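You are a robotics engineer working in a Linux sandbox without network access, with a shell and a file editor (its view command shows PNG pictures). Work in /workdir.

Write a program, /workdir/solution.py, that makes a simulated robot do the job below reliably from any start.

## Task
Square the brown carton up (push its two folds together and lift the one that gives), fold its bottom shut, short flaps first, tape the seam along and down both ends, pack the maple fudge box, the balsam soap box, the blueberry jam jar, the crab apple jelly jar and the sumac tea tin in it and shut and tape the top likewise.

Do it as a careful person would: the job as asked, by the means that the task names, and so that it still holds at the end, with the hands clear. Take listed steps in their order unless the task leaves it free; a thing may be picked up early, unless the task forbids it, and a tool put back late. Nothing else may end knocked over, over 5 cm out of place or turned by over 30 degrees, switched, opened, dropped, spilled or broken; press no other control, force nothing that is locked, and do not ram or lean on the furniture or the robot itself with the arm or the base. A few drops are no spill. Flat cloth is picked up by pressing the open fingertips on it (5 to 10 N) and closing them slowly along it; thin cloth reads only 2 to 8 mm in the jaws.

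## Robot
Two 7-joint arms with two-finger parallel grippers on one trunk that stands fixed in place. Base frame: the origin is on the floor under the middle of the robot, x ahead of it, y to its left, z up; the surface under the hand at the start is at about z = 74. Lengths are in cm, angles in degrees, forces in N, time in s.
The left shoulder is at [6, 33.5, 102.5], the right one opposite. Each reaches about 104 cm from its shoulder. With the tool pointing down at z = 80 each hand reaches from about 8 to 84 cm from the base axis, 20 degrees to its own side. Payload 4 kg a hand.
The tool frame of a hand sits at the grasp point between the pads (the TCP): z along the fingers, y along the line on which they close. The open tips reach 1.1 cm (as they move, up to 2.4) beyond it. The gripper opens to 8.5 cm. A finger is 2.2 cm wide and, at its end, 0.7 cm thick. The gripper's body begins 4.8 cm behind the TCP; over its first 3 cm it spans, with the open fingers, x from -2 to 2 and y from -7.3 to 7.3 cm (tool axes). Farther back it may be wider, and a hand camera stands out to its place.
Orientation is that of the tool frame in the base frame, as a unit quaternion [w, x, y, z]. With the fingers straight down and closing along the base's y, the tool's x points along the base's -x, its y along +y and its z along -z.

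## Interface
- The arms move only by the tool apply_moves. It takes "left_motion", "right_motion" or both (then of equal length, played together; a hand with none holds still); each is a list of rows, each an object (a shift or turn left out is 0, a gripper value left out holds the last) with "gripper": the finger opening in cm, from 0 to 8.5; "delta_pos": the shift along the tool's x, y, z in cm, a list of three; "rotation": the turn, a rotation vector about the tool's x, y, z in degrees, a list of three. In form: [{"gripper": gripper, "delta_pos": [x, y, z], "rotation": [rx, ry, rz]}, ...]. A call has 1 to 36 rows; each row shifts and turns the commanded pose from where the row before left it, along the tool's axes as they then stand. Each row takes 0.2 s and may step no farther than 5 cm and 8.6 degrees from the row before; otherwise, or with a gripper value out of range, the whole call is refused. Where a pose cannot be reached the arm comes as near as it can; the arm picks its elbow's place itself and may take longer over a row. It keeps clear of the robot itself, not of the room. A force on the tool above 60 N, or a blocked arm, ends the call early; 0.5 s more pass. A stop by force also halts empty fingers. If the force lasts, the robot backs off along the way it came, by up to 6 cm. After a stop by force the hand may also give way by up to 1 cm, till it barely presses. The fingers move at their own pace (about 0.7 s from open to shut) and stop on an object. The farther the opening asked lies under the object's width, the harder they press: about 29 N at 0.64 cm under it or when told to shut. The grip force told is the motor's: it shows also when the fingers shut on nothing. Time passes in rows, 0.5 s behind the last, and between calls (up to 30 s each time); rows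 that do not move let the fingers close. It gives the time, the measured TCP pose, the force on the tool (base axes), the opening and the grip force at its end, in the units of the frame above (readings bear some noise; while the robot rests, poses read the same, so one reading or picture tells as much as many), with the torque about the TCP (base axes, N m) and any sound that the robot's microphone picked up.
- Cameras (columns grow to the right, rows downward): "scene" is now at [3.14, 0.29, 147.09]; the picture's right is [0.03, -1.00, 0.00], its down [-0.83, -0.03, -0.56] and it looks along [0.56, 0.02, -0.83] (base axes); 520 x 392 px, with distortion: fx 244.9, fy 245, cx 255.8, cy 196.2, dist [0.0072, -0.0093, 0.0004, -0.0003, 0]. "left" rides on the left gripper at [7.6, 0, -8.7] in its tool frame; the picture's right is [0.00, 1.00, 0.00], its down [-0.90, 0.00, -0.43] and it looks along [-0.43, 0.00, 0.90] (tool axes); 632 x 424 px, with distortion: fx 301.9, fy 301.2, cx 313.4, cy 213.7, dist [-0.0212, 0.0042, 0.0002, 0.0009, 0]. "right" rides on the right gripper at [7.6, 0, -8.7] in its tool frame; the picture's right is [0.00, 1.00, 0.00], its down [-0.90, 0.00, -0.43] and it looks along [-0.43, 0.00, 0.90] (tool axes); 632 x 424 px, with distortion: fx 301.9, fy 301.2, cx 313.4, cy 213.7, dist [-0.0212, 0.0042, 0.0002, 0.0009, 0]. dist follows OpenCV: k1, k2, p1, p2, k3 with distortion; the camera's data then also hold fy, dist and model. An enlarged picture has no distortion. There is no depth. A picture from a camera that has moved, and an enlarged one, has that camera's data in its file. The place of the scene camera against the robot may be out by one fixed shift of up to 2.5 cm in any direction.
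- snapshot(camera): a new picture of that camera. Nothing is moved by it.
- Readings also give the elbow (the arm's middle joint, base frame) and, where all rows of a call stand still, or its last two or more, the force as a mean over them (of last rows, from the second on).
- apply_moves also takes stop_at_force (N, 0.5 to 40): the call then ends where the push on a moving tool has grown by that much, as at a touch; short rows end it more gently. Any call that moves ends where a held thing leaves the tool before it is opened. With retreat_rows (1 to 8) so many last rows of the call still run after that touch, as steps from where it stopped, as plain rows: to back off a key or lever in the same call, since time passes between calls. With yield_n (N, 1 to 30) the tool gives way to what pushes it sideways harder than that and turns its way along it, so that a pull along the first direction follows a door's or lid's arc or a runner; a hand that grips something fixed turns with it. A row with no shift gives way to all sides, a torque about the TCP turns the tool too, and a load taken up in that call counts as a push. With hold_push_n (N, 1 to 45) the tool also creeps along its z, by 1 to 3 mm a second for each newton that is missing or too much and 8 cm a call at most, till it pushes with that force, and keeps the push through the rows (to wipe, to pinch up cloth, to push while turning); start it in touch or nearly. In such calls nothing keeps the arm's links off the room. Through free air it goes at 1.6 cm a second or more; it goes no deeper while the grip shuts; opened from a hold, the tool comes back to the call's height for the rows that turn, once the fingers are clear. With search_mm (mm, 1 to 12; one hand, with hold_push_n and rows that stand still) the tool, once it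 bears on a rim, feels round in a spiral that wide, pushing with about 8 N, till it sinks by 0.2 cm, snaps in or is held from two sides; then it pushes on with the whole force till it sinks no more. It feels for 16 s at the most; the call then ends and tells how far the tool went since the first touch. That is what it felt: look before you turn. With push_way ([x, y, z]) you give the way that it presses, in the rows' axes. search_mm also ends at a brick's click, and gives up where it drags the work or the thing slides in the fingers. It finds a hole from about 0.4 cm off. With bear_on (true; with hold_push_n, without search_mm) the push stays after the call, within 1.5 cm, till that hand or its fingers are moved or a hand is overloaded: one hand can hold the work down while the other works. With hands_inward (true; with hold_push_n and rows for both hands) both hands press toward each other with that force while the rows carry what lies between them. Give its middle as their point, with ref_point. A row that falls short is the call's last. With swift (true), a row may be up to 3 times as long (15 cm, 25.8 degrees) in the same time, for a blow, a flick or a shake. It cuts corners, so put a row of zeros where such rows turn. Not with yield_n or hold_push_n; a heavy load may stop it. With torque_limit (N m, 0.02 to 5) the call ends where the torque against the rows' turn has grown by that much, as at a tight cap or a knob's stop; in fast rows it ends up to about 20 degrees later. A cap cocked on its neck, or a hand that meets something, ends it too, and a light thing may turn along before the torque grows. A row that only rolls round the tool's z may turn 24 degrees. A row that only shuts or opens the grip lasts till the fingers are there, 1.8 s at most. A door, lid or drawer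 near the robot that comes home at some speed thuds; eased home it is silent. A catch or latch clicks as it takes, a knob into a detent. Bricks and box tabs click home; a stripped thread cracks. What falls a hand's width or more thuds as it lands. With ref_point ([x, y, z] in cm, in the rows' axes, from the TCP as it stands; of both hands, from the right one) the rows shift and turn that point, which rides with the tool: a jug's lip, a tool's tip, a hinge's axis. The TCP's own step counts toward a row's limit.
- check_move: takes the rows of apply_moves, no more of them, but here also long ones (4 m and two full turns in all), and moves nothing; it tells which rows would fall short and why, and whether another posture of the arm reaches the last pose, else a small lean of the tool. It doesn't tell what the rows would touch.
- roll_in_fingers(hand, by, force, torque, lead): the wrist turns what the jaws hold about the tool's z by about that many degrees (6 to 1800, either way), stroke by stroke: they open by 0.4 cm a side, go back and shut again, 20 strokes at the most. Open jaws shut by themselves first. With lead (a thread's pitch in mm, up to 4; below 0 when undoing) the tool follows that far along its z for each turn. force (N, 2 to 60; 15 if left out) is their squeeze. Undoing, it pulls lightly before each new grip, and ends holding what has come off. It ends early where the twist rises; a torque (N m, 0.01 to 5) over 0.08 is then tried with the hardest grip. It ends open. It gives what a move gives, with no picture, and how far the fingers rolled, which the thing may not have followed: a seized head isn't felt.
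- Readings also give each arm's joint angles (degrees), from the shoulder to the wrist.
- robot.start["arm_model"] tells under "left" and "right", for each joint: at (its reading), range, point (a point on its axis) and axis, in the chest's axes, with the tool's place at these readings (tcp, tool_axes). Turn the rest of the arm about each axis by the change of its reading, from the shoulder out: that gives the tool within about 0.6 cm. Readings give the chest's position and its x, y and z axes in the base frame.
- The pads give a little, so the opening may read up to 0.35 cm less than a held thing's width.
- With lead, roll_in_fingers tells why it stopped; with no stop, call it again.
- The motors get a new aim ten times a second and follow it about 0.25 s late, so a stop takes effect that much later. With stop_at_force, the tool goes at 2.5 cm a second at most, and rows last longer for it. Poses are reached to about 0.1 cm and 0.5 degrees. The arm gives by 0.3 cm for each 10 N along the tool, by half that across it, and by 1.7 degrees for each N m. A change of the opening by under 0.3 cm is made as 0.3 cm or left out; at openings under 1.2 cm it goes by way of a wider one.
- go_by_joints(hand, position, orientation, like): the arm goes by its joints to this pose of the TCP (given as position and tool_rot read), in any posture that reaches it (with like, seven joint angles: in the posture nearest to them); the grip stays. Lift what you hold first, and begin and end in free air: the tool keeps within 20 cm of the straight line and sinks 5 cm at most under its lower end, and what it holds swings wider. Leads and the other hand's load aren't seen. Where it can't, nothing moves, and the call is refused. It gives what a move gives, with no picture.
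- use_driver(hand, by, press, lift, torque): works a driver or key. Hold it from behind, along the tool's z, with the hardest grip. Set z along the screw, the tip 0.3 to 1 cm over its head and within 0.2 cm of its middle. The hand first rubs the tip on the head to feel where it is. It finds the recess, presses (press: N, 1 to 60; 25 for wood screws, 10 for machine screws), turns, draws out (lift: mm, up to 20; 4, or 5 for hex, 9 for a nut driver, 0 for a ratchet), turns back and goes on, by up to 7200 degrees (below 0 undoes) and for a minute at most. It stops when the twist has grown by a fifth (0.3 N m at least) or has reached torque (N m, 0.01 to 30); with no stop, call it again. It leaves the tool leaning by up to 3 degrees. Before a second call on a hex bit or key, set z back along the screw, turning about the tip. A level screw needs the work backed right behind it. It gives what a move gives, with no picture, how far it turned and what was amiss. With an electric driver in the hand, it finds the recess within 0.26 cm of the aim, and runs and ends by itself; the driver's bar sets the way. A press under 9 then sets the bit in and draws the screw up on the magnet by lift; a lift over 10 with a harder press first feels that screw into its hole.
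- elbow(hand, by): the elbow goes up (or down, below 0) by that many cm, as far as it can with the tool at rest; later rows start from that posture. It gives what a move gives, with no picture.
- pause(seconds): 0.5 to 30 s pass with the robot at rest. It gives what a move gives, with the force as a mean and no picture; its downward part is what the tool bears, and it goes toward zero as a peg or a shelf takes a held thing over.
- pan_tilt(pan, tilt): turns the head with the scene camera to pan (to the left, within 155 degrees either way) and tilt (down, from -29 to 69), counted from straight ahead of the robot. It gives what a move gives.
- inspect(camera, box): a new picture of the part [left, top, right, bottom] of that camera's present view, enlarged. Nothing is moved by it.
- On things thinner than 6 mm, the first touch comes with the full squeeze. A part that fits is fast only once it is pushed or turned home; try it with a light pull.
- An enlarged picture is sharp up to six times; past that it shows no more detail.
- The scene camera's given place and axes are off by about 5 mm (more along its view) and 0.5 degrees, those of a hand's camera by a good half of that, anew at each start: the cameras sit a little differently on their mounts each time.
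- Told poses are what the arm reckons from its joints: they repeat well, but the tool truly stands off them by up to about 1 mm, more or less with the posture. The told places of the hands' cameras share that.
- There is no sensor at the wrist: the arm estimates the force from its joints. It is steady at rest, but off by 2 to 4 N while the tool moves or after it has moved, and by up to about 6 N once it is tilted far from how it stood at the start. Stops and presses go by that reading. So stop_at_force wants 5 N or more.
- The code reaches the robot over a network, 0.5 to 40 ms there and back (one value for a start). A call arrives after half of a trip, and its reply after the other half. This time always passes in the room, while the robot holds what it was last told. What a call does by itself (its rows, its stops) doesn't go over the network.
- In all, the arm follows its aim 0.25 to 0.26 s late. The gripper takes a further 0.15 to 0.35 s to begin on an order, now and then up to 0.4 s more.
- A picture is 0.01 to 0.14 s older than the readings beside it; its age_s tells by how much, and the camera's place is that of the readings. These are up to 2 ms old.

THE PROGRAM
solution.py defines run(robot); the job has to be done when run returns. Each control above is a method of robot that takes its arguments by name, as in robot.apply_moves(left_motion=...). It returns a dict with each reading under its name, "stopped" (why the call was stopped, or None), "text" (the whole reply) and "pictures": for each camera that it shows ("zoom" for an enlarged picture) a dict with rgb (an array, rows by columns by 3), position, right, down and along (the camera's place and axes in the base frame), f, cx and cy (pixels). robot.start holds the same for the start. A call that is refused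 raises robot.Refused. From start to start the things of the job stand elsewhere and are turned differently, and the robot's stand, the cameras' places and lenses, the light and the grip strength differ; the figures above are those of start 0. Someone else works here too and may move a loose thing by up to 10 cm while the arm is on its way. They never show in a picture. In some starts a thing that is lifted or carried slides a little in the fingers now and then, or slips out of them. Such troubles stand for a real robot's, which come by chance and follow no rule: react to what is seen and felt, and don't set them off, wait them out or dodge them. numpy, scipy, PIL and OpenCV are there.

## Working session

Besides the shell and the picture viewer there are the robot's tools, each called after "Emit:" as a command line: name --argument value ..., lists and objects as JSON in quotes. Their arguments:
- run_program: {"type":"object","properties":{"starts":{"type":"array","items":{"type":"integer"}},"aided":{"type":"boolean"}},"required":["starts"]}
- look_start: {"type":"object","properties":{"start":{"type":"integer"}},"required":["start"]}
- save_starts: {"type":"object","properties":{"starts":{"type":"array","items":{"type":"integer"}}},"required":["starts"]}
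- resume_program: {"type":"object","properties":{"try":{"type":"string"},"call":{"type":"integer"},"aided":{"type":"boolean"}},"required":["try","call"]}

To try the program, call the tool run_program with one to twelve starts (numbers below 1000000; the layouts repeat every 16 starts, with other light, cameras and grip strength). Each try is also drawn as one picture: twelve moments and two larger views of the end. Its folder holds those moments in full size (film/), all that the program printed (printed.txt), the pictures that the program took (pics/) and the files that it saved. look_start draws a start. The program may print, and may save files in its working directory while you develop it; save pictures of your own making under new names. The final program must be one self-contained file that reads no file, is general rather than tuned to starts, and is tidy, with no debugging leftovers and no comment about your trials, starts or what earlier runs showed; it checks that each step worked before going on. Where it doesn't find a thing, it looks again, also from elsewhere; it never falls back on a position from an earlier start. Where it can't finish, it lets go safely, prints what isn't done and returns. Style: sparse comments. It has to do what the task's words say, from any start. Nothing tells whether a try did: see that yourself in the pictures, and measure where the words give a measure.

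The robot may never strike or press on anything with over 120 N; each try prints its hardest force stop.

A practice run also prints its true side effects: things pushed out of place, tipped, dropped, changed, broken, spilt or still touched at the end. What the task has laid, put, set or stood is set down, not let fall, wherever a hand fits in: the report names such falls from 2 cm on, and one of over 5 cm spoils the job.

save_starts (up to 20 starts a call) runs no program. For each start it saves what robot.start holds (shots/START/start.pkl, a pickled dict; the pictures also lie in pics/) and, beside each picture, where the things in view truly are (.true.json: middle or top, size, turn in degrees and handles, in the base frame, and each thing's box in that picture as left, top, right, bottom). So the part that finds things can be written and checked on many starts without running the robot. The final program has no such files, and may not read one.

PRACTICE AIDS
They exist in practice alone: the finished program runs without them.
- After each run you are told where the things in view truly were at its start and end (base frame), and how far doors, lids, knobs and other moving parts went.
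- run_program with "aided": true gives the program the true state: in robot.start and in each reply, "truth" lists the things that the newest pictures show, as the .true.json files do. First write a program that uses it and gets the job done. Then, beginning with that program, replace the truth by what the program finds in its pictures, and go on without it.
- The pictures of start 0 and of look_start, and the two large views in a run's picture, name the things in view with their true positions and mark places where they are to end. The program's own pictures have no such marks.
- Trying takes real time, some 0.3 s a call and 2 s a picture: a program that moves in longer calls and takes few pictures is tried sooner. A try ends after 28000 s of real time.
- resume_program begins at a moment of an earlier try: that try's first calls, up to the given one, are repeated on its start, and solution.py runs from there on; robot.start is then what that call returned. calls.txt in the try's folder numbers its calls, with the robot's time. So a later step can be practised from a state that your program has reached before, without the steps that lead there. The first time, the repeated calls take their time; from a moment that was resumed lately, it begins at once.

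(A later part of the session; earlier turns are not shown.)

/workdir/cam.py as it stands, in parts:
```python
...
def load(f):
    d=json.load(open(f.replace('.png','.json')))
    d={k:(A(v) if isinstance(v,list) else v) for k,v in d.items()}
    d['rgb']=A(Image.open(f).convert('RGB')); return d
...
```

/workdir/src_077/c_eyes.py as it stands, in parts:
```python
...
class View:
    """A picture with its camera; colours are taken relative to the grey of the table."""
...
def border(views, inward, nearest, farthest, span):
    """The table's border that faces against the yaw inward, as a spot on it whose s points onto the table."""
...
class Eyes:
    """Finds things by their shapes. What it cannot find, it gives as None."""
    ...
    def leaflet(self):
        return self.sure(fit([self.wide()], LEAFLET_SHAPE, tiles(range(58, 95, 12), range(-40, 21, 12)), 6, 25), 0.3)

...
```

View /workdir/runs/077_start137/film.png

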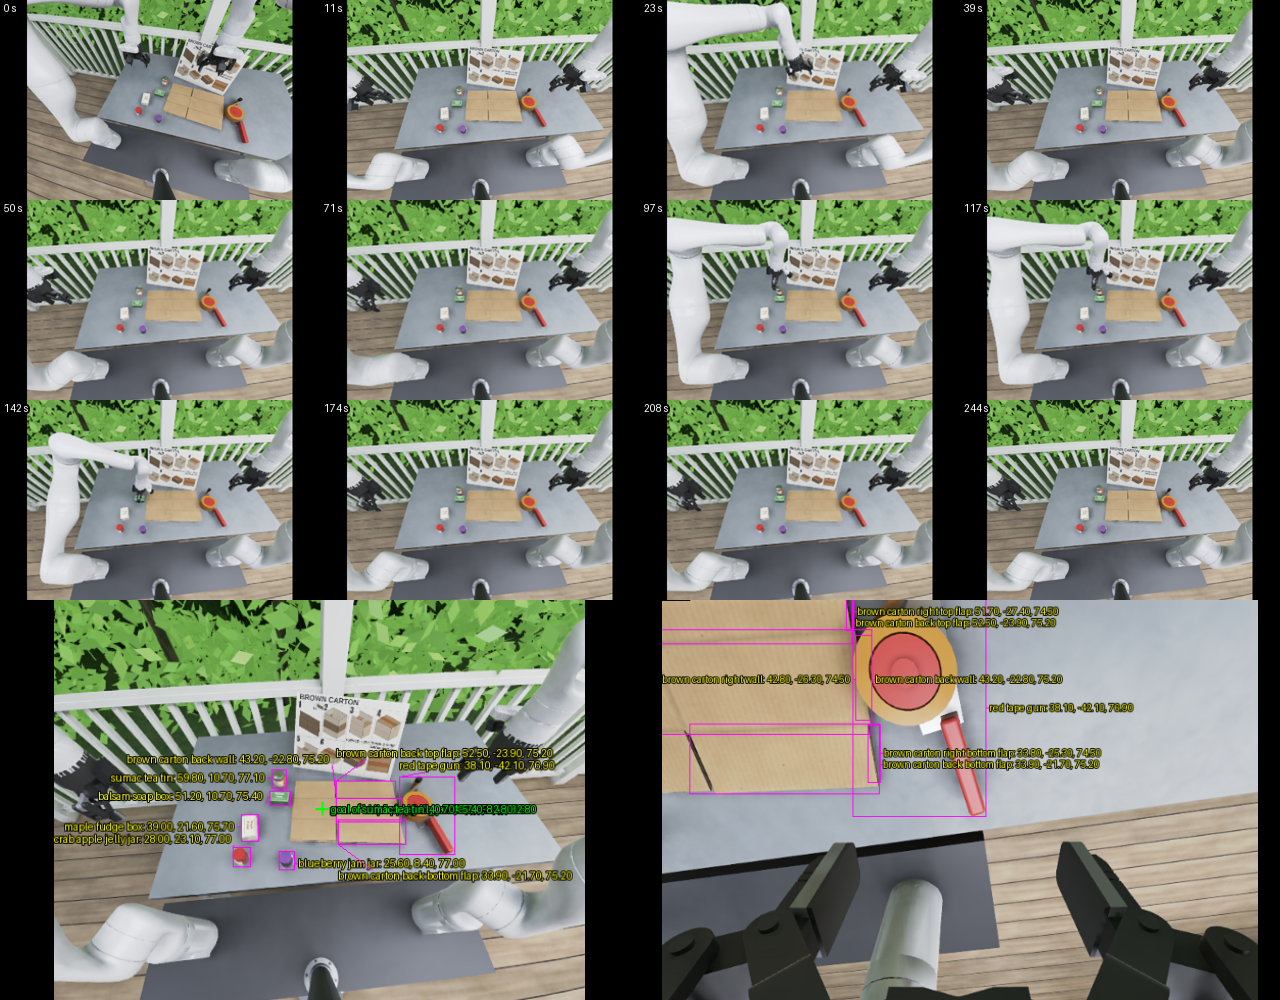

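View /workdir/runs/077_start127/film.png

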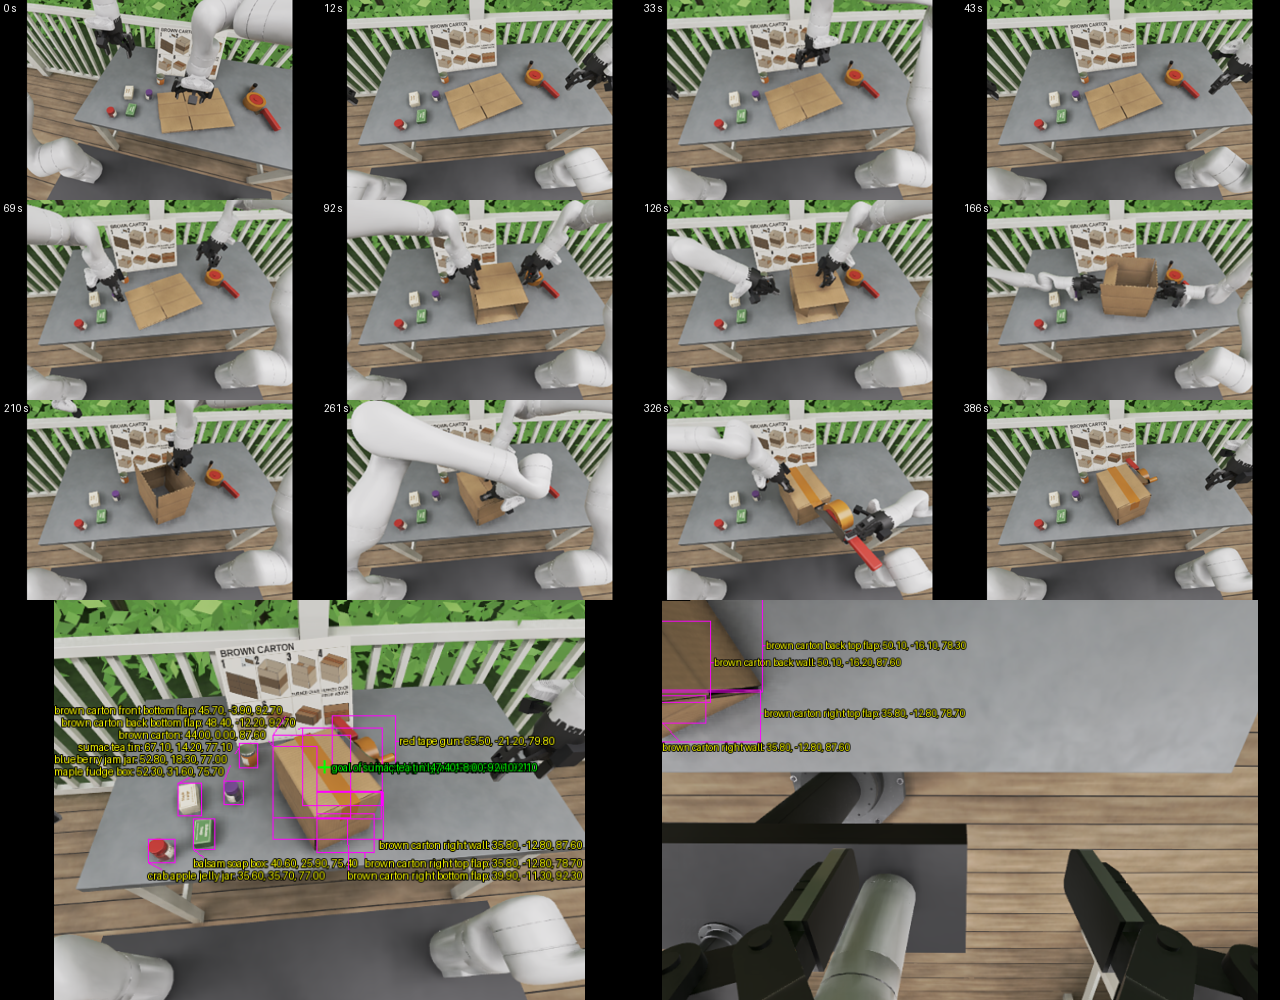

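```bash
cd /workdir && grep -n "^def \|^class \|    def " src/c_eyes.py | cut -c1-130; sed -n 135,146p src/d_job.py; sed -n 245,252p src/d_job.py; ls runs/077_start137/pics | grep png | tr '\n' ' '; cat runs/077_start137/pics/$(ls runs/077_start137/pics | grep json | head -1) | tr -d ' \n' | cut -c1-500
```

```text
3:def prism(outline, low, high):
7:def oblong(half_s, half_l, s=0.0):
11:def circle(radius, centre=(0, 0)):
15:def over(value, level, width):
20:def good_shape(name, on_card=False):
32:def lying_shape(name):
43:def carton_shape(half_s, half_l, low, high, shear, lying):
61:class View:
64:    def __init__(self, picture, shift=0.0, turn=0.0):
90:    def project(self, p):
99:    def shows(self, pixels):
102:    def sample(self, image, pixels):
105:    def outline(self, corners, spot, count):
117:    def match(self, shape, spot, shifts, turn, blur):
136:def fit(views, shape, seeds, reach, swing, allowed=None, depth=0.0):
144:    def search(spot, step, n, turns, deep):
167:def fit_lying(view, shape, seeds, reach, allowed):
173:    def glints(spot):
181:def tiles(xs, ys, z=TABLE, yaw=0):
188:def border(views, inward, nearest, farthest, span):
202:class Eyes:
205:    def __init__(self, robot, hands):
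210:    def face(self, pan):
216:    def seek(self, look, what):
228:    def from_hand(self, hand):
231:    def wide(self):
235:    def close_up(self, spot, half_s, half_l, top):
245:    def sure(found, least=0.35):
248:    def flat_from_above(self, depth=0.0):
252:    def measure_hand_camera(self, hand, flat):
281:    def measure_cameras(self):
296:    def leaflet(self):
299:    def borders(self, things):
304:    def goods(self, names):
319:    def find_good(self, view, name, seeds, reach, others, least=0.54):
320:        def allowed(p):
331:    def good(self, name, goods):
338:    def in_carton(self, name, box, others):
339:        def allowed(p):
347:    def flat(self, prior):
351:    def gun_from_above(self):
354:    def gun_as_it_lies(self, prior):
356:        def look(spot, aside):
361:        def at_rest(views, handle):
377:    def gun(self, prior):
380:    def carton(self, prior, half_s, half_l, top, lying=False):
390:    def taped(self, box):
392:        def shows(view, line):
407:    def gun_in_hand(self):
414:        def pixels(slip, points):
417:        def red_inside(slip):
435:            def misses(slip):
438:            def slopes(slip):
        for _ in range(10):
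            name = min(self.goods, key=self.in_the_way)
            if self.in_the_way(name) < 0:
                self.set_aside(name)
                continue
            self.find_goods()
            if min(map(self.in_the_way, self.goods)) > -0.7:
                return
        raise Trouble('the goods stay in the way')

    # The goods

    def set_aside(self, name):
        def onward(pose):
            return self.down_to((self.free_places(name)[0] + UP * self.grasp_height(name), pose[1]))

        way = self.pick(name, 12, onward)
        if not (way and self.put_down(name, way)):
            self.find_goods()

000_left.png 000_right.png 000_scene.png 007_scene.png 008_scene.png 009_scene.png 010_zoom.png 013_left.png 016_left.png 020_right.png 023_right.png 025_scene.png 026_zoom.png 027_scene.png 028_scene.png 029_right.png 030_zoom.png 032_scene.png 033_left.png 035_left.png 042_zoom.png 048_left.png 056_zoom.png 060_left.png 068_zoom.png 072_left.png 079_zoom.png 083_left.png 090_zoom.png 096_left.png 103_zoom.png 106_left.png 113_zoom.png 117_left.png 124_zoom.png 127_left.png 134_zoom.png 138_left.png 144_zoom.png {"position":[39.94,26.22,109.13],"right":[0.0017,1.0,-0.0009],"down":[0.9036,-0.0012,0.4285],"along":[0.4285,-0.0015,-0.9036],"f":301.9,"cx":313.4,"cy":213.7,"fy":301.2,"dist":[-0.0212,0.0042,0.0002,0.0009,0],"model":"radial","age_s":0.044}
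```

```bash
cd /workdir && python3 - <<'E'
import ast
s=open('src/c_eyes.py').read(); L=s.split('\n')
want=('borders','gun_as_it_lies','gun_anywhere','gun','gun_from_above','seek','sure','__init__','wide','from_hand','face','close_up','gun_shape','gun_parts','see')
for n in ast.walk(ast.parse(s)):
    if isinstance(n,ast.FunctionDef) and n.name in want: print('\n'.join(L[n.lineno-1:n.end_lineno])); print()
E
```

```text
    def __init__(self, picture, shift=0.0, turn=0.0):
        self.position = rot(UP, turn) @ picture['position'] + shift
        self.axes = rot(UP, turn) @ np.column_stack([picture['right'], picture['down'], picture['along']])
        self.focal = A([picture['f'], picture.get('fy', picture['f'])])
        self.centre = A([picture['cx'], picture['cy']])
        self.dist = picture.get('dist', np.zeros(5))
        logs = np.log(cv2.GaussianBlur(picture['rgb'].astype(np.float32), (0, 0), 0.8) + 8)
        self.size = A(logs.shape[1::-1])
        table = self.project(A([[[x, y, TABLE] for x in range(35, 67)] for y in range(-75, 37)]))
        pixels = self.sample(logs, table)[self.shows(table)]
        pale = pixels[(np.ptp(pixels, axis=1) < 0.32) & (np.abs(pixels.mean(axis=1) - 4.85) < 0.7)]
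        grey = pale[pale[:, 0] - pale[:, 2] < 0.18]
        self.tone = logs - (np.median(grey, axis=0) if len(grey) > 50 else np.float32(5))
        r, g, b = self.tone.transpose(2, 0, 1)
        bright, warm, green = (r + g + b) / 3, r - b, g - (r + b) / 2
        lit, unlike_card = over(logs.max(axis=2), 3.9, 0.3), over(r - g - 2.5 * (g - b), 0, 0.2)
        self.tints = {'card': lit * over(warm, 0.3, 0.3) * over(green, -0.15, 0.1),
                      'red': lit * over(-green, 0.1, 0.12) * over(warm, 0.17, 0.14) * unlike_card,
                      'purple': lit * over(-green, 0.14, 0.16) * over(-warm - 0.3 * green, -0.05, 0.1),
                      'green': lit * over(green, 0.08, 0.1) * over(g - r, 0.02, 0.06),
                      'cream': over(bright + warm, 0.22, 0.2) * over(-np.hypot(warm, 2 * green), -0.4, 0.1),
                      'grey': over(-warm, -0.25, 0.2) * over(bright, -0.8, 0.3),
                      'other': np.maximum(over(np.hypot(warm, 2 * green), 0.14, 0.14), over(bright, 0.17, 0.15)),
                      'table': (np.hypot(warm, 2 * green) < 0.12) * over(-np.abs(bright), -0.3, 0.1)}
        self.tints['gun'] = np.maximum(self.tints['red'], self.tints['card'])

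    def __init__(self, robot, hands):
        self.robot, self.hands = robot, hands
        self.shift = {camera: np.zeros(3) for camera in HANDS + ('scene',)}
        self.turn, self.pan = 0.0, None

    def face(self, pan):
        if pan != self.pan:
            self.pan = pan
            self.robot.pan_tilt(pan=pan, tilt=57)
            self.wide()

    def seek(self, look, what):
        """Looks again with the head turned where the first look fails."""
        for pan in (-5, 12, -22):
            self.face(pan)
            found = look()
            if found:
                break
        self.face(-5)
        if not found:
            raise Miss(what + ' is not to be seen')
        return found

    def from_hand(self, hand):
        return View(self.robot.snapshot(camera=hand)['pictures'][hand], self.hands.pose(hand)[1] @ self.shift[hand])

    def wide(self):
        self.picture = self.robot.snapshot(camera='scene')['pictures']['scene']
        return View(self.picture, self.shift['scene'], self.turn)

    def close_up(self, spot, half_s, half_l, top):
        view = View(self.picture, self.shift['scene'], self.turn)
        corners = at_height(spot.c, 0) + prism(oblong(half_s, half_l), TABLE, top) @ rot(UP, spot.yaw).T
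        pixels = view.project(corners)
        low = np.clip(pixels.min(axis=0), 0, view.size - 60)
        high = np.clip(pixels.max(axis=0), low + 60, view.size)
        reply = self.robot.inspect(camera='scene', box=[int(v) for v in (*low, *high)])
        return View(reply['pictures']['zoom'], self.shift['scene'], self.turn)

    def sure(found, least=0.35):
        return found[0] if found[1] > least else None

    def borders(self, things):
        views = [self.wide(), self.from_hand('left')]
        x, y = A([spot.c[:2] for spot in things]).T
        return border(views, 0, 10, x.min(), (-40, 35)), border(views, -90, -75, -y.max(), (20, 70))

    def gun_from_above(self):
        return self.sure(fit([self.wide(), self.from_hand('right')], GUN_SHAPE, GUN_PLACES, 5, 180), 0.6)

    def gun_as_it_lies(self, prior):
        """A gun that was let go may lie anywhere and any way up, so the right hand looks at it from two sides."""
        def look(spot, aside):
            p = np.clip(spot.at(5) - X * 6, [34, -60, 102], [54, -32, 102]) + Y * aside
            self.hands.travel('right', [(p, leaning(X, -20))], gap=8.5)
            return self.from_hand('right')

        def at_rest(views, handle):
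            seeds = handle, Spot(handle.c, handle.yaw + 180)
            fits = {tipped: fit(views, shape, seeds, 4, 10) for tipped, shape in GUN_RESTS.items()}
            tipped, (spot, score) = max(fits.items(), key=lambda item: item[1][1])
            return Spot(spot.c, spot.yaw, tipped), score

        for place in [prior] + tiles((55, 35), (-32, -60)):
            view = look(place, 0)
            handle = self.sure(fit([view], ('red', [GUN_HANDLE], []), GUN_PLACES, 5, 90), 0.4)
            if handle:
                spot, _ = at_rest([view], handle)
                spot = self.sure(at_rest([look(spot, aside) for aside in (-8, 8)], spot), 0.7)
                if spot:
                    return spot
        raise Trouble('the tape gun is not to be seen')

    def gun(self, prior):
        return self.sure(fit([self.from_hand('right')], GUN_SHAPE, [prior], 4, 12), 0.55)
```

```bash
cd /workdir && sed -n 50,60p src/c_eyes.py; sed -n 105,166p src/c_eyes.py; sed -n 181,200p src/c_eyes.py; cat > rp.py <<'E'
"""replay helpers: pic(run, name) -> View"""
import json,glob
src=''.join(open('src/'+f).read() for f in ('a_kin.py','b_hands.py','c_eyes.py','d_job.py'))
exec(compile(src,'all.py','exec'))
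np.set_printoptions(precision=2,suppress=True,linewidth=150)
def raw(run,name):
    d=json.load(open(f'runs/{run}/pics/{name}.json')); d['rgb']=cv2.imread(f'runs/{run}/pics/{name}.png')[...,::-1]; return d
def pic(run,name): return View(raw(run,name))
E
cat > t_137.py <<'E'
from rp import *
run='077_start137'
views=[pic(run,'032_scene'),pic(run,'033_left')]
for b in (border(views,0,10,25.6,(-40,35)),border(views,-90,-75,-23.1,(20,70))): print(b.c,b.yaw)
ims=[]
for v,n in zip(views,('032_scene','033_left')):
    im=raw(run,n)['rgb'][...,::-1]; t=(np.clip(v.tints['table'],0,1)*255).astype(np.uint8)
    ims.append(cv2.resize(np.vstack([im,cv2.cvtColor(t,cv2.COLOR_GRAY2BGR)]),(520,700)))
cv2.imwrite('v/m.png',np.hstack(ims))
E
python3 t_137.py
```

```text
FLAT_SHAPE = 'card', [A([[s, l, z] for s in (-13.5, 13.5) for l, z in (
    (20.2, 0), (20.2, 0.75), (3.5, 1.4), (-3.5, 0), (-20.2, 0.65), (-20.2, 1.4))])], []
GUN_HANDLE, GUN_ROLL = prism(oblong(6.35, 1.05), -1.2, 1.2), prism(circle(5.35, GUN_HUB), -2.4, 2.4)
GUN_SHAPE = 'red', [GUN_HANDLE, prism(circle(3.55, GUN_HUB), 2.4, 2.4)], []
# The gun at rest, by how far it has tipped about its handle.
GUN_RESTS = {tipped: ('gun', [part @ (rot(Y, -pitch) @ rot(X, tipped)).T + UP * rise
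                              for part in (GUN_HANDLE, GUN_ROLL)], [])
             for tipped, pitch, rise in ((0, 0, 0), (90, 7, -1), (-90, 21, 0.5), (180, 0, 0))}
LEAFLET_SHAPE = 'other', [A([[s, l, z] for l in (-21, 21) for s, z in ((0, 0), (13.9, 26.3))])], []


    def outline(self, corners, spot, count):
        """Points on the outline of a convex part as seen from here, and its outward normals in the picture."""
        pixels = self.project(spot.c + corners @ rot(UP, spot.yaw).T)
        ring = cv2.convexHull(pixels, returnPoints=False)[:, 0]
        sides = pixels[np.roll(ring, -1)] - pixels[ring]
        ends = np.r_[0, np.cumsum(norm(sides))]
        marks = (np.arange(count) + 0.5) / count * ends[-1]
        side = np.searchsorted(ends, marks) - 1
        part = (marks - ends[side]) / norm(sides)[side]
        points = corners[ring[side]] + (corners[np.roll(ring, -1)[side]] - corners[ring[side]]) * part[:, None]
        return points, unit(sides[side])[:, ::-1] * [1, -1]

    def match(self, shape, spot, shifts, turn, blur):
        """How well the shape's outline parts its tint from the rest, for the spot turned and shifted; up to 1."""
        tint, parts, edges = shape
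        spot = Spot(spot.c, spot.yaw + turn)
        apart = max(1.6, blur * self.focal[0] / norm(spot.c - self.position))
        score = 0
        for i, corners in enumerate(parts + edges):
            points, normals = self.outline(corners, spot, 120 if tint == 'card' else 48)
            pixels = self.project(spot.c + points @ rot(UP, spot.yaw).T + shifts[:, None])
            inner, outer = pixels - normals * apart, pixels + normals * apart
            step = norm(self.sample(self.tone, inner) - self.sample(self.tone, outer))
            step = step / (step + 0.25)
            if i < len(parts):
                inner, outer = self.sample(self.tints[tint], inner), self.sample(self.tints[tint], outer)
                step = 0.7 * (inner - outer) + 0.5 * step * np.maximum(inner, 0.3)
            score = score + (step * self.shows(pixels)).mean(axis=-1) * (1 if i < len(parts) else 0.5)
        return score / (len(parts) + 0.5 * len(edges))


def fit(views, shape, seeds, reach, swing, allowed=None, depth=0.0):
    """The spot within reach and swing of a seed where the shape matches best, and its score.

    With depth, the shape may also move that far along the line of sight.
    """
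    size = max(np.ptp(np.vstack(shape[1]), axis=0)[:2]) / 2
    first = min(max(1.0, size / 8), max(reach, 0.5) / 2)

    def search(spot, step, n, turns, deep):
        ray = unit(spot.c - views[0].position)
        grid = np.arange(-n, n + 1) * step
        shifts = A([[x, y, 0] for x in grid for y in grid])[:, None] + np.outer(np.unique([-deep, 0, deep]), ray)
        shifts = shifts.reshape(-1, 3)
        scores = A([sum(view.match(shape, spot, shifts, turn, 0.75 * step) for view in views) for turn in turns])
        if allowed:
            scores = scores - 9 * ~allowed(spot.c + shifts)
        i, k = np.unravel_index(np.argmax(scores), scores.shape)
        return scores[i, k], Spot(spot.c + shifts[k], spot.yaw + turns[i])

    turn = min(swing, np.degrees(1.2 * first / size))
    turns = np.arange(-np.ceil(swing / turn), np.ceil(swing / turn) + 1) * turn if swing else [0]
    coarse = sorted((search(seed, first, int(np.ceil(reach / first)), turns, 0) for seed in seeds), key=lambda f: -f[0])
    fine = []
    for _, spot in coarse[:5]:
        for scale in 0.65 ** np.arange(1, 10):
            turns = np.unique(np.arange(-2, 3) * turn * scale)
            score, spot = search(spot, first * scale, 2, turns, depth * scale)
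        fine.append((spot, score))
    return max(fine, key=lambda f: f[1])


def tiles(xs, ys, z=TABLE, yaw=0):
    return [Spot([x, y, z], yaw) for x in xs for y in ys]


GUN_PLACES = tiles(range(16, 81, 10), range(-84, 0, 10), GUN_LEVEL)


def border(views, inward, nearest, farthest, span):
    """The table's border that faces against the yaw inward, as a spot on it whose s points onto the table."""
    depths = np.arange(nearest - 3, farthest + 3, 0.5)
    found = []
    for turn in range(-6, 7):
        line = Spot([0, 0, TABLE], inward + turn)
        grid = line.c + depths[:, None, None] * line.s + np.arange(*span)[:, None] * line.l
        table = np.max([view.sample(view.tints['table'].astype(np.float32), pixels) * view.shows(pixels)
                        for view in views for pixels in [view.project(grid)]], axis=0).mean(axis=1)
        rise = np.convolve(table, [1, 2, 2, 2, 0, -2, -2, -2, -1], 'valid')
        found.append((rise.max(), Spot(line.at(depths[rise.argmax() + 4]), line.yaw)))
    return max(found, key=lambda f: f[0])[1]

[18.    0.31 74.  ] 1.0
[ 2.8  53.43 74.  ] -93.0
```

View /workdir/v/m.png

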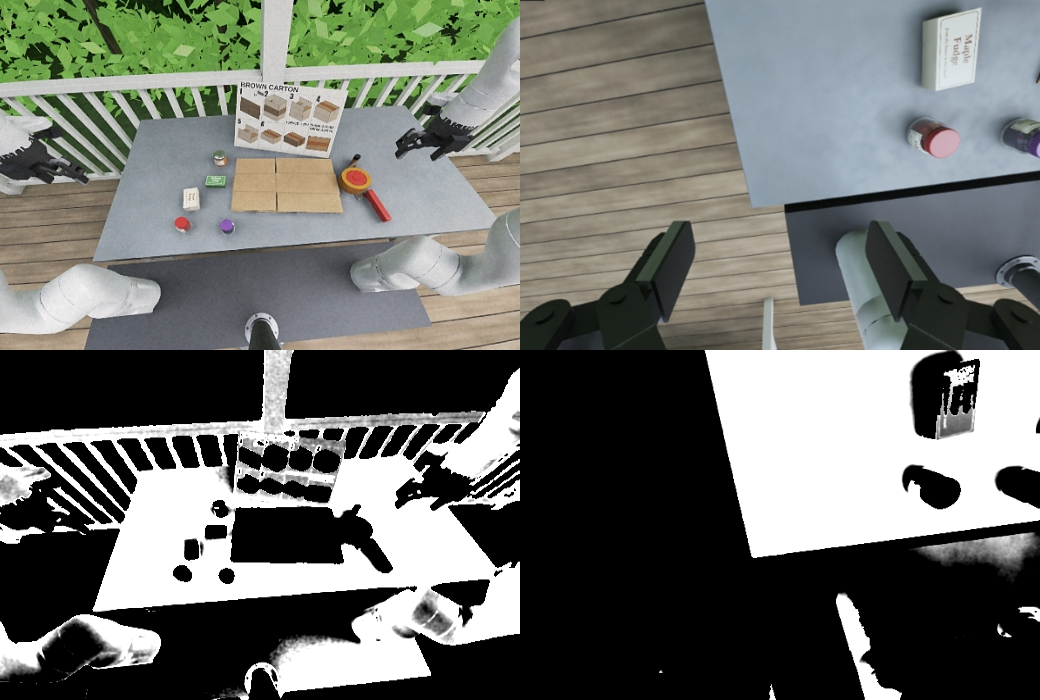

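```bash
cd /workdir && sed -n 147,244p src/d_job.py; sed -n 304,337p src/c_eyes.py; sed -n 28,75p runs/077_start137/calls.txt | awk '{printf "%s:%s:%s ", $1,$2,substr($4,1,4)}'; python3 - <<'E'
import cv2,numpy as np
n='035 048 060 072 083 096 106 117 127'.split()
ims=[cv2.resize(cv2.imread(f'runs/077_start137/pics/{k}_left.png'),(420,282)) for k in n]
cv2.imwrite('v/m.png',np.vstack([np.hstack(ims[i:i+3]) for i in (0,3,6)]))
E
```

```text
    def grasp_height(self, name):
        return 3.4 if GOODS[name][2] > 5 else 2.65

    def crowding(self, name, pose):
        """A cost for want of room round the open hand."""
        (p, R), half = pose, GOODS[name][1] / 2
        fingers = [[x, side * (half + y), z, 0] for side in (-1, 1)
                   for x, y, z in ((-1.1, 2, 1.5), (1.1, 2, 1.5), (-1.9, 4, -2.2), (1.9, 4, -2.2))]
        balls = np.vstack([fingers, HAND_BALLS[5:]])
        low = p + balls[:, :3] @ R.T
        room = [(np.maximum(from_good(low, other, spot), low[:, 2] - TABLE - GOODS[other][2]) - balls[:, 3]).min()
                for other, spot in self.goods.items() if other != name]
        room += [self.hands.room_at(shifted(pose, UP * height)) for height in (0, 8)]
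        return 3 * max(0, 1.5 - min(room)) ** 2

    def grasps(self, name, lean, onward):
        """Ways to look at a good from above, to take it and to carry it onward."""
        spot = self.goods[name]
        poses = [(at_height(spot.c, TABLE + self.grasp_height(name)), leaning(frame(spot.yaw + turn)[0], lean))
                 for turn in range(0, 360, 180 if 'box' in name else 30)]
        for pose in sorted(poses, key=lambda pose: self.crowding(name, pose) + 0.1 * pose[1][0, 0])[:6]:
            yield {'left': [shifted(pose, UP * 17), pose, shifted(pose, UP * 9)] + onward(pose),
                   'cost': self.crowding(name, pose)}

    def standing_up(self, name):
        """The same for a round good on its side: taken from its lid's end, it is turned up about the closing line."""
        spot, (_, width, height) = self.goods[name], GOODS[name]
        places = self.free_places(name)[::15][:15] + UP * (height / 2 + 0.9)

        def awkward(end):
            stretch = norm(end[0] - end[1][:, 2] * 31 - self.hands.arm['left'].point[1])
            return self.crowding(name, end) + ((stretch - 52) / 15) ** 2 + norm(end[0] - spot.c) / 30

        for lean in (35, 22, 6):
            pose = spot.at(0.9, 0, width / 2 + 0.4), leaning(spot.s, lean)
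            look = pose[0] + UP * 17, leaning(spot.s, 6)
            ends = [(p, leaning(frame(yaw)[0], max(lean - 90, -68))) for p in places for yaw in range(0, 360, 30)]
            for end in sorted(ends, key=awkward)[:10:2]:
                yield {'left': [look, pose, shifted(pose, UP * 9)] + self.down_to(end),
                       'cost': self.crowding(name, pose) + awkward(end) - lean / 20}

    def down_to(self, pose):
        return [shifted(pose, UP * height) for height in (9, 5.5, -0.4)]

    def pick(self, name, lean, onward):
        """Takes a good and gives its way onward, or None after a miss. One that has fallen over is stood up first."""
        hands, width = self.hands, GOODS[name][1]
        for _ in range(6):
            spot = self.goods[name]
            path = self.best(list(self.standing_up(name) if spot.tipped else self.grasps(name, lean, onward)))['left']
            hands.travel('left', path, gap=8.5)
            found = self.eyes.good(name, self.goods)
            if not found:
                break
            self.goods[name] = found
            if found.tipped != spot.tipped or not found.near(spot, 3, 15):
                continue
            pose = path[1][0] + found.c - spot.c, rot(UP, found.yaw - spot.yaw) @ path[1][1]
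            hands.go(left=shifted(pose, UP * 8), grip={'left': width + 2})
            if hands.move(left=pose, step=1.5, stop_at_force=12):
                hands.grip(left=width - 0.5)
            if not hands.holds('left') or abs(hands.gap('left') - width) > 0.5:
                hands.grip(left=width + 2)
                hands.go(left=shifted(hands.aim['left'], UP * 10))
                break
            way = [shifted(pose, UP * 9)] + path[3:]
            if not spot.tipped:
                return way
            if not self.put_down(name, way):
                break
        return None

    def place(self, name, over, down):
        """Carries a good over and feels its way down. What cannot be set down there goes back to where it stood."""
        hands, (_, width, height) = self.hands, GOODS[name]
        start, there = hands.aim['left'], False
        if hands.move(left=over + down[:1], laden=True):
            # A good that has slid in the fingers touches down early.
            there = hands.feel_down('left', down[1:]) < min(5.4, height - 0.2) and hands.holds('left')
            if there or not hands.holds('left'):
                hands.grip(left=width + 1)
            up = [pose for pose in down[::-1] if pose[0][2] > hands.aim['left'][0][2] + 1]
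            hands.move(left=up or down[0], step=2)
        if hands.holds('left'):
            level = max(hands.aim['left'][0][2] + 2, over[-1][0][2])
            hands.move(left=[(at_height(p, level), R) for p, R in (hands.aim['left'], start)], laden=True)
            hands.feel_down('left', [shifted(start, -UP * 0.4)])
            hands.grip(left=width + 1.5)
            hands.go(left=shifted(hands.aim['left'], UP * 10))
        return there

    def put_down(self, name, way):
        there = self.place(name, way[:2], way[2:])
        if there:
            self.hands.go(left=shifted(way[-1], UP * 11))
            self.goods[name] = Spot(at_height(way[-1][0], TABLE), self.goods[name].yaw)
        return there

    def goods(self, names):
        """What the head does not see, the left hand looks for from above."""
        found = dict.fromkeys(names)
        for place in (None, (40, 25), (55, 5), (35, 0)):
            missing = sorted((name for name in names if not found[name]), key=lambda name: 'tin' in name)
            if missing and place:
                self.hands.travel('left', [(A([*place, 106.0]), leaning(-X, 0))], gap=8.5)
            if missing:
                view = self.from_hand('left') if place else self.close_up(Spot([46, 15, TABLE], 0), 32, 32, TABLE + 6)
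            for name in missing:
                found[name] = self.find_good(view, name, tiles(range(20, 78, 10), range(-12, 50, 10)), 5, found)
        if not all(found.values()):
            raise Trouble('the %s is not to be seen' % next(name for name in names if not found[name]))
        return found

    def find_good(self, view, name, seeds, reach, others, least=0.54):
        def allowed(p):
            gaps = [norm((p - spot.c)[:, :2]) - 4.5 for other, spot in others.items() if spot and other != name]
            return np.min(gaps + [self.hands.from_blocks(p)], axis=0) > 0

        found = fit([view], good_shape(name), seeds, reach, 90 * ('box' in name), allowed)
        if 'box' not in name and found[1] < 0.75:
            spot, score = fit_lying(view, lying_shape(name), seeds, reach, allowed)
            if score > max(found[1] + 0.05, 0.47):
                return Spot(spot.c, spot.yaw, 90)
        return self.sure(found, least)

    def good(self, name, goods):
        prior = goods[name]
        seeds = [Spot(prior.at(s, l), prior.yaw) for s in (-8, 0, 8) for l in (-8, 0, 8)]
        found = self.find_good(self.from_hand('left'), name, seeds, 4, goods, 0.47)
        period = 360 if prior.tipped or found and found.tipped else 180
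        return found and Spot(found.c, prior.yaw + wrap(found.yaw - prior.yaw, period), found.tipped)

28:56.2:appl 29:56.2:snap 30:57.7:appl 31:61.3:appl 32:62.0:appl 33:63.2:appl 34:65.7:appl 35:65.8:insp 36:71.0:appl 37:74.6:go_b 38:78.1:go_b 39:78.1:snap 40:79.8:appl 41:83.7:appl 42:84.4:appl 43:85.7:appl 44:89.0:appl 45:89.0:insp 46:94.0:appl 47:97.2:appl 48:97.2:snap 49:98.8:appl 50:102.7:appl 51:104.1:appl 52:105.2:appl 53:108.6:appl 54:108.6:insp 55:113.5:appl 56:116.6:appl 57:116.6:snap 58:119.1:appl 59:123.0:appl 60:124.4:appl 61:125.7:appl 62:129.0:appl 63:129.1:insp 64:133.8:appl 65:136.4:appl 66:136.4:snap 67:138.0:appl 68:141.9:appl 69:142.6:appl 70:143.8:appl 71:147.2:appl 72:147.2:insp 73:151.9:appl 74:157.8:go_b 75:163.8:go_b 
```

View /workdir/v/m.png

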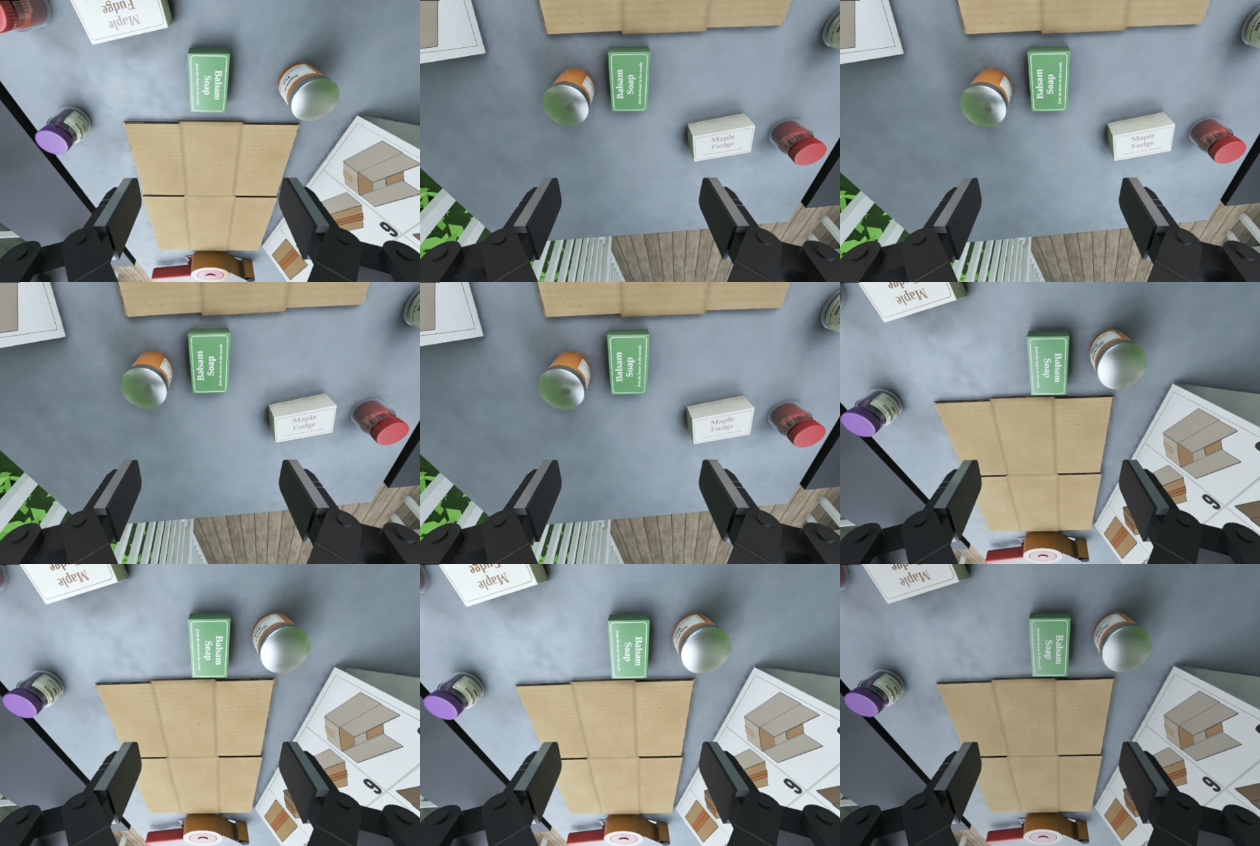

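```bash
cd /workdir && sed -n 95,128p src/a_kin.py; sed -n 253,294p src/d_job.py; ls runs/077_start127/pics | grep png | tail -8 | tr '\n' ' '; tail -32 runs/077_start127/calls.txt | awk '{printf "%s:%s:%s ", $1,$2,substr($4,1,4)}'; python3 - <<'E'
import cv2,numpy as np
n='177 194 196 198 202 204'.split()
ims=[cv2.resize(cv2.imread(f'runs/077_start127/pics/{k}_right.png'),(420,282)) for k in n]
cv2.imwrite('v/m.png',np.vstack([np.hstack(ims[i:i+3]) for i in (0,3)]))
E
```

```text
def outside(p, spot, half_s, half_l):
    """The level distance of points from a rectangle, below zero inside it."""
    out = np.abs(spot.local(p)[..., :2]) - [half_s, half_l]
    return norm(np.maximum(out, 0)) + np.minimum(out.max(axis=-1), 0)


def from_good(p, name, spot):
    length, width, _ = GOODS[name]
    if length == width:
        return norm(spot.local(p)[..., :2]) - width / 2
    return outside(p, spot, length / 2, width / 2)


def tool(z, x):
    """Tool axes with the fingers along z and the camera's side toward x."""
    z = unit(z)
    x = unit(x - z * (x @ z))
    return np.column_stack([x, np.cross(z, x), z])


def leaning(toward, deg):
    """Fingers down, the wrist leaning to the side that the camera is on."""
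    return tool(-UP * cosd(deg) - toward * sind(deg), toward)


def tip_reach(gap):
    return 2.38 - 1.25 * (gap / 8.5) ** 2.4


def touching(p, n, R, gap):
    """The pose in which the fingertips rest at p on a surface with the normal n."""
    return p + n * (1.1 * abs(R[:, 0] @ n) + (gap / 2 + 0.7) * abs(R[:, 1] @ n)) - R[:, 2] * tip_reach(gap), R


    def put_in(self, name, s, l, side, lean):
        """s and l are the place along and across the seam; the camera's side and the lean keep the hand inside."""
        box = self.find_carton()
        if not box.near(self.work, 3, 8):
            box = self.retry(lambda: self.take_by_flap(lambda box: []))
            self.let_flap_go()
            self.hands.park('right')
        inward = frame(box.yaw + side)[0]
        floor = TABLE + CARD + (0.4 if abs(s) > 3 else 0)
        end, rim = at_height(box.at(s, l), floor + self.grasp_height(name)), ON_BOTTOM + FLAP - floor
        down = [(end + inward * shy + UP * height, leaning(inward, lean * part)) for shy, height, part in (
            (2, rim + 4, 0.2), (1.5, rim - 3, 0.5), (0, 8, 1), (0, -0.4, 1))]

        def onward(pose):
            high = at_height(pose[0], down[0][0][2]) - X * max(0, pose[0][0] - 60) * 0.5
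            return [(high, pose[1])] + down

        way = self.pick(name, lean, onward)
        if way:
            there = self.place(name, way[:2], down)
            if norm(self.hands.aim['left'][0] - down[0][0]) > 2:
                self.hands.travel('left', down[:1])
            self.hands.grip(left=8.5)
            found = self.eyes.in_carton(name, box, self.packed)
            if found or there:
                self.packed[name] = found or Spot(end, box.yaw)
                del self.goods[name]
        self.hands.park('left')

    def pack(self):
        """The boxes go to the ends, where the short flaps dip in, and the tall things across the middle."""
        slots = ((-7.25, 0, 0, 12), (7.75, 0, 180, 12), (1.0, 0, 180, 12), (-1.0, -5.4, 90, 22), (-1.0, 5.4, -90, 22))
        for name, slot in zip(GOODS, slots):
            for _ in range(5):
                self.put_in(name, *slot)
                if name in self.packed:
                    break
                self.find_goods()
            self.expect(name in self.packed, 'the %s is not packed' % name)

    # Squaring the carton up

165_right.png 172_right.png 177_right.png 194_right.png 196_right.png 198_right.png 202_right.png 204_right.png 146:326.2:snap 147:327.6:appl 148:328.4:appl 149:329.1:appl 150:329.9:appl 151:330.6:appl 152:331.3:appl 153:332.1:appl 154:332.8:appl 155:333.5:appl 156:336.3:appl 157:339.8:appl 158:343.1:appl 159:344.5:appl 160:346.0:appl 161:349.8:appl 162:349.9:snap 163:353.3:appl 164:353.3:snap 165:358.0:appl 166:358.1:snap 167:362.9:go_b 168:365.5:go_b 169:365.5:snap 170:369.9:appl 171:370.0:snap 172:372.6:appl 173:373.9:appl 174:377.3:go_b 175:380.3:go_b 176:383.4:go_b 177:385.6:appl 
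```

View /workdir/v/m.png

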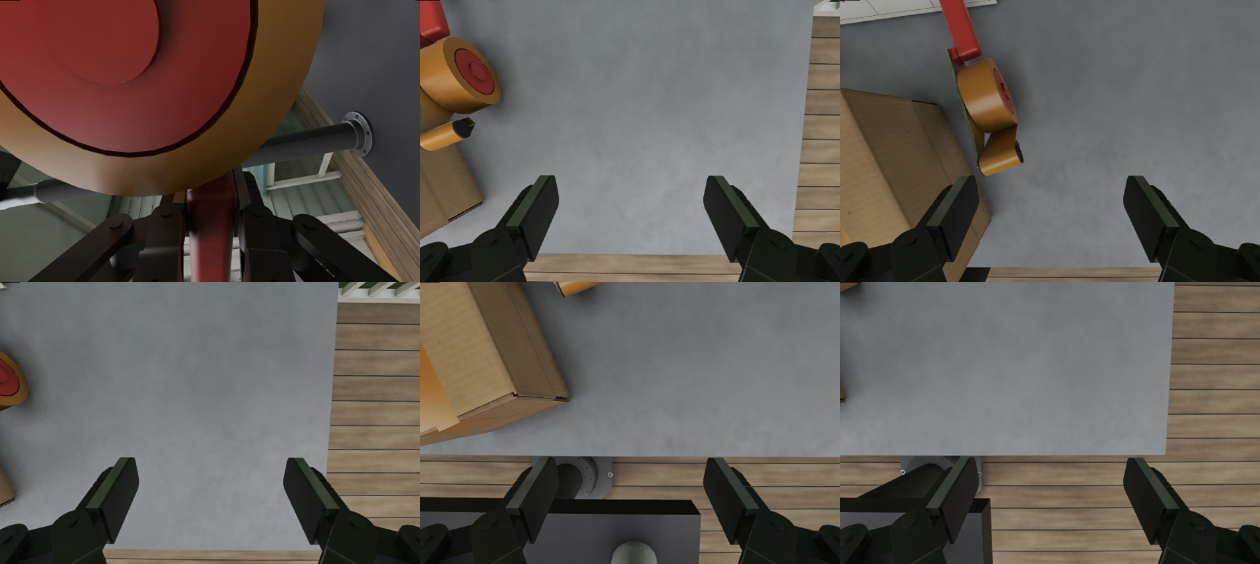

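```bash
cd /workdir
cat x_drop.py; ls runs/*/state6.pkl | tr '\n' ' '; sed -n 90,104p src/c_eyes.py
```

```text
def drops(job):
    hands = job.hands
    rnd = np.random.default_rng(int(job.flat.c[0] * 100))
    job.gun_home = None
    for n in range(DROPS):
        carry = job.carry_gun
        t = rnd.uniform(0.1, 1) if n % 2 == 0 else 1.0
        wild = n % 2

        def cut(poses, *a):
            if len(poses) != 2:
                return carry(poses, *a)
            p, R = between(poses[0], poses[1], t)
            if wild:
                R = rot(R[:, 2], rnd.uniform(-40, 30)) @ rot(R[:, 0], 0) @ R
                R = rot(np.cross(R[:, 2], UP), rnd.uniform(-8, 12)) @ R
                p = p - Y * 8 - UP * rnd.uniform(0, 6)
            carry([poses[0], (p, R)], *a)
            hands.grip(right=5)
            raise Miss('dropped')
        job.carry_gun = cut
        try:
            job.take_gun()
        except Miss as miss:
            log('MISS', miss)
        job.carry_gun = carry
        hands.grip(right=5)
        job.gun_back = None
        hands.robot.pause(seconds=1.5)
        hands.robot.snapshot(camera='scene')
        g = TT['red tape gun']
        log('DROP', n, 'call', CALLS[0], 't %.2f wild %d' % (t, wild), {k: g[k] for k in ('centre', 'yaw', 'tilt', 'handles', 'size', 'foot_top_z', 'call')})
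        print('drop', n, 't %.2f wild %d' % (t, wild), g['centre'], g['yaw'], g['tilt'])
        job.tidy_gun()
        g = TT['red tape gun']
        log('TIDY', n, 'call', CALLS[0], g['centre'], g['yaw'], g['tilt'])


DROPS = 10
_steps = Job.steps
Job.steps = lambda self: _steps(self)[:6] + [('drops', lambda: drops(self))]
runs/043_start7/state6.pkl runs/046_start41/state6.pkl runs/049_start57/state6.pkl runs/049_start60/state6.pkl runs/049_start64/state6.pkl runs/049_start65/state6.pkl runs/051_start64/state6.pkl runs/052_start64/state6.pkl runs/053_start64/state6.pkl runs/054_start64/state6.pkl runs/055_start41/state6.pkl runs/055_start50/state6.pkl runs/055_start53/state6.pkl runs/055_start60/state6.pkl runs/056_start67/state6.pkl runs/056_start68/state6.pkl runs/056_start70/state6.pkl runs/056_start71/state6.pkl runs/056_start72/state6.pkl runs/056_start74/state6.pkl runs/056_start75/state6.pkl runs/056_start78/state6.pkl runs/057_start67/state6.pkl runs/057_start68/state6.pkl runs/057_start70/state6.pkl runs/057_start71/state6.pkl runs/058_start72/state6.pkl runs/058_start73/state6.pkl runs/058_start74/state6.pkl runs/058_start75/state6.pkl runs/058_start76/state6.pkl runs/058_start77/state6.pkl runs/058_start78/state6.pkl runs/058_start79/state6.pkl runs/063_start64/state6.pkl runs/063_start71/state6.pkl runs/063_start73/state6.pkl runs/063_start76/state6.pkl runs/064_start76/state6.pkl runs/065_start73/state6.pkl runs/068_start71/state6.pkl runs/069_start105/state6.pkl runs/069_start110/state6.pkl runs/069_start97/state6.pkl runs/076_start105/state6.pkl     def project(self, p):
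        d = (p - self.position) @ self.axes
        x, y = np.moveaxis(d[..., :2] / np.maximum(d[..., 2:], 1), -1, 0)
        k1, k2, p1, p2, _ = self.dist
        rr = np.minimum(x * x + y * y, 3)
        k = 1 + rr * (k1 + rr * k2)
        bent = x * k + 2 * p1 * x * y + p2 * (rr + 2 * x * x), y * k + 2 * p2 * x * y + p1 * (rr + 2 * y * y)
        return (np.stack(bent, axis=-1) * self.focal + self.centre).astype(np.float32)

    def shows(self, pixels):
        return np.all((pixels > 2) & (pixels < self.size - 3), axis=-1)

    def sample(self, image, pixels):
        return cv2.remap(image, pixels.astype(np.float32), None, cv2.INTER_LINEAR, borderMode=cv2.BORDER_REPLICATE)
```

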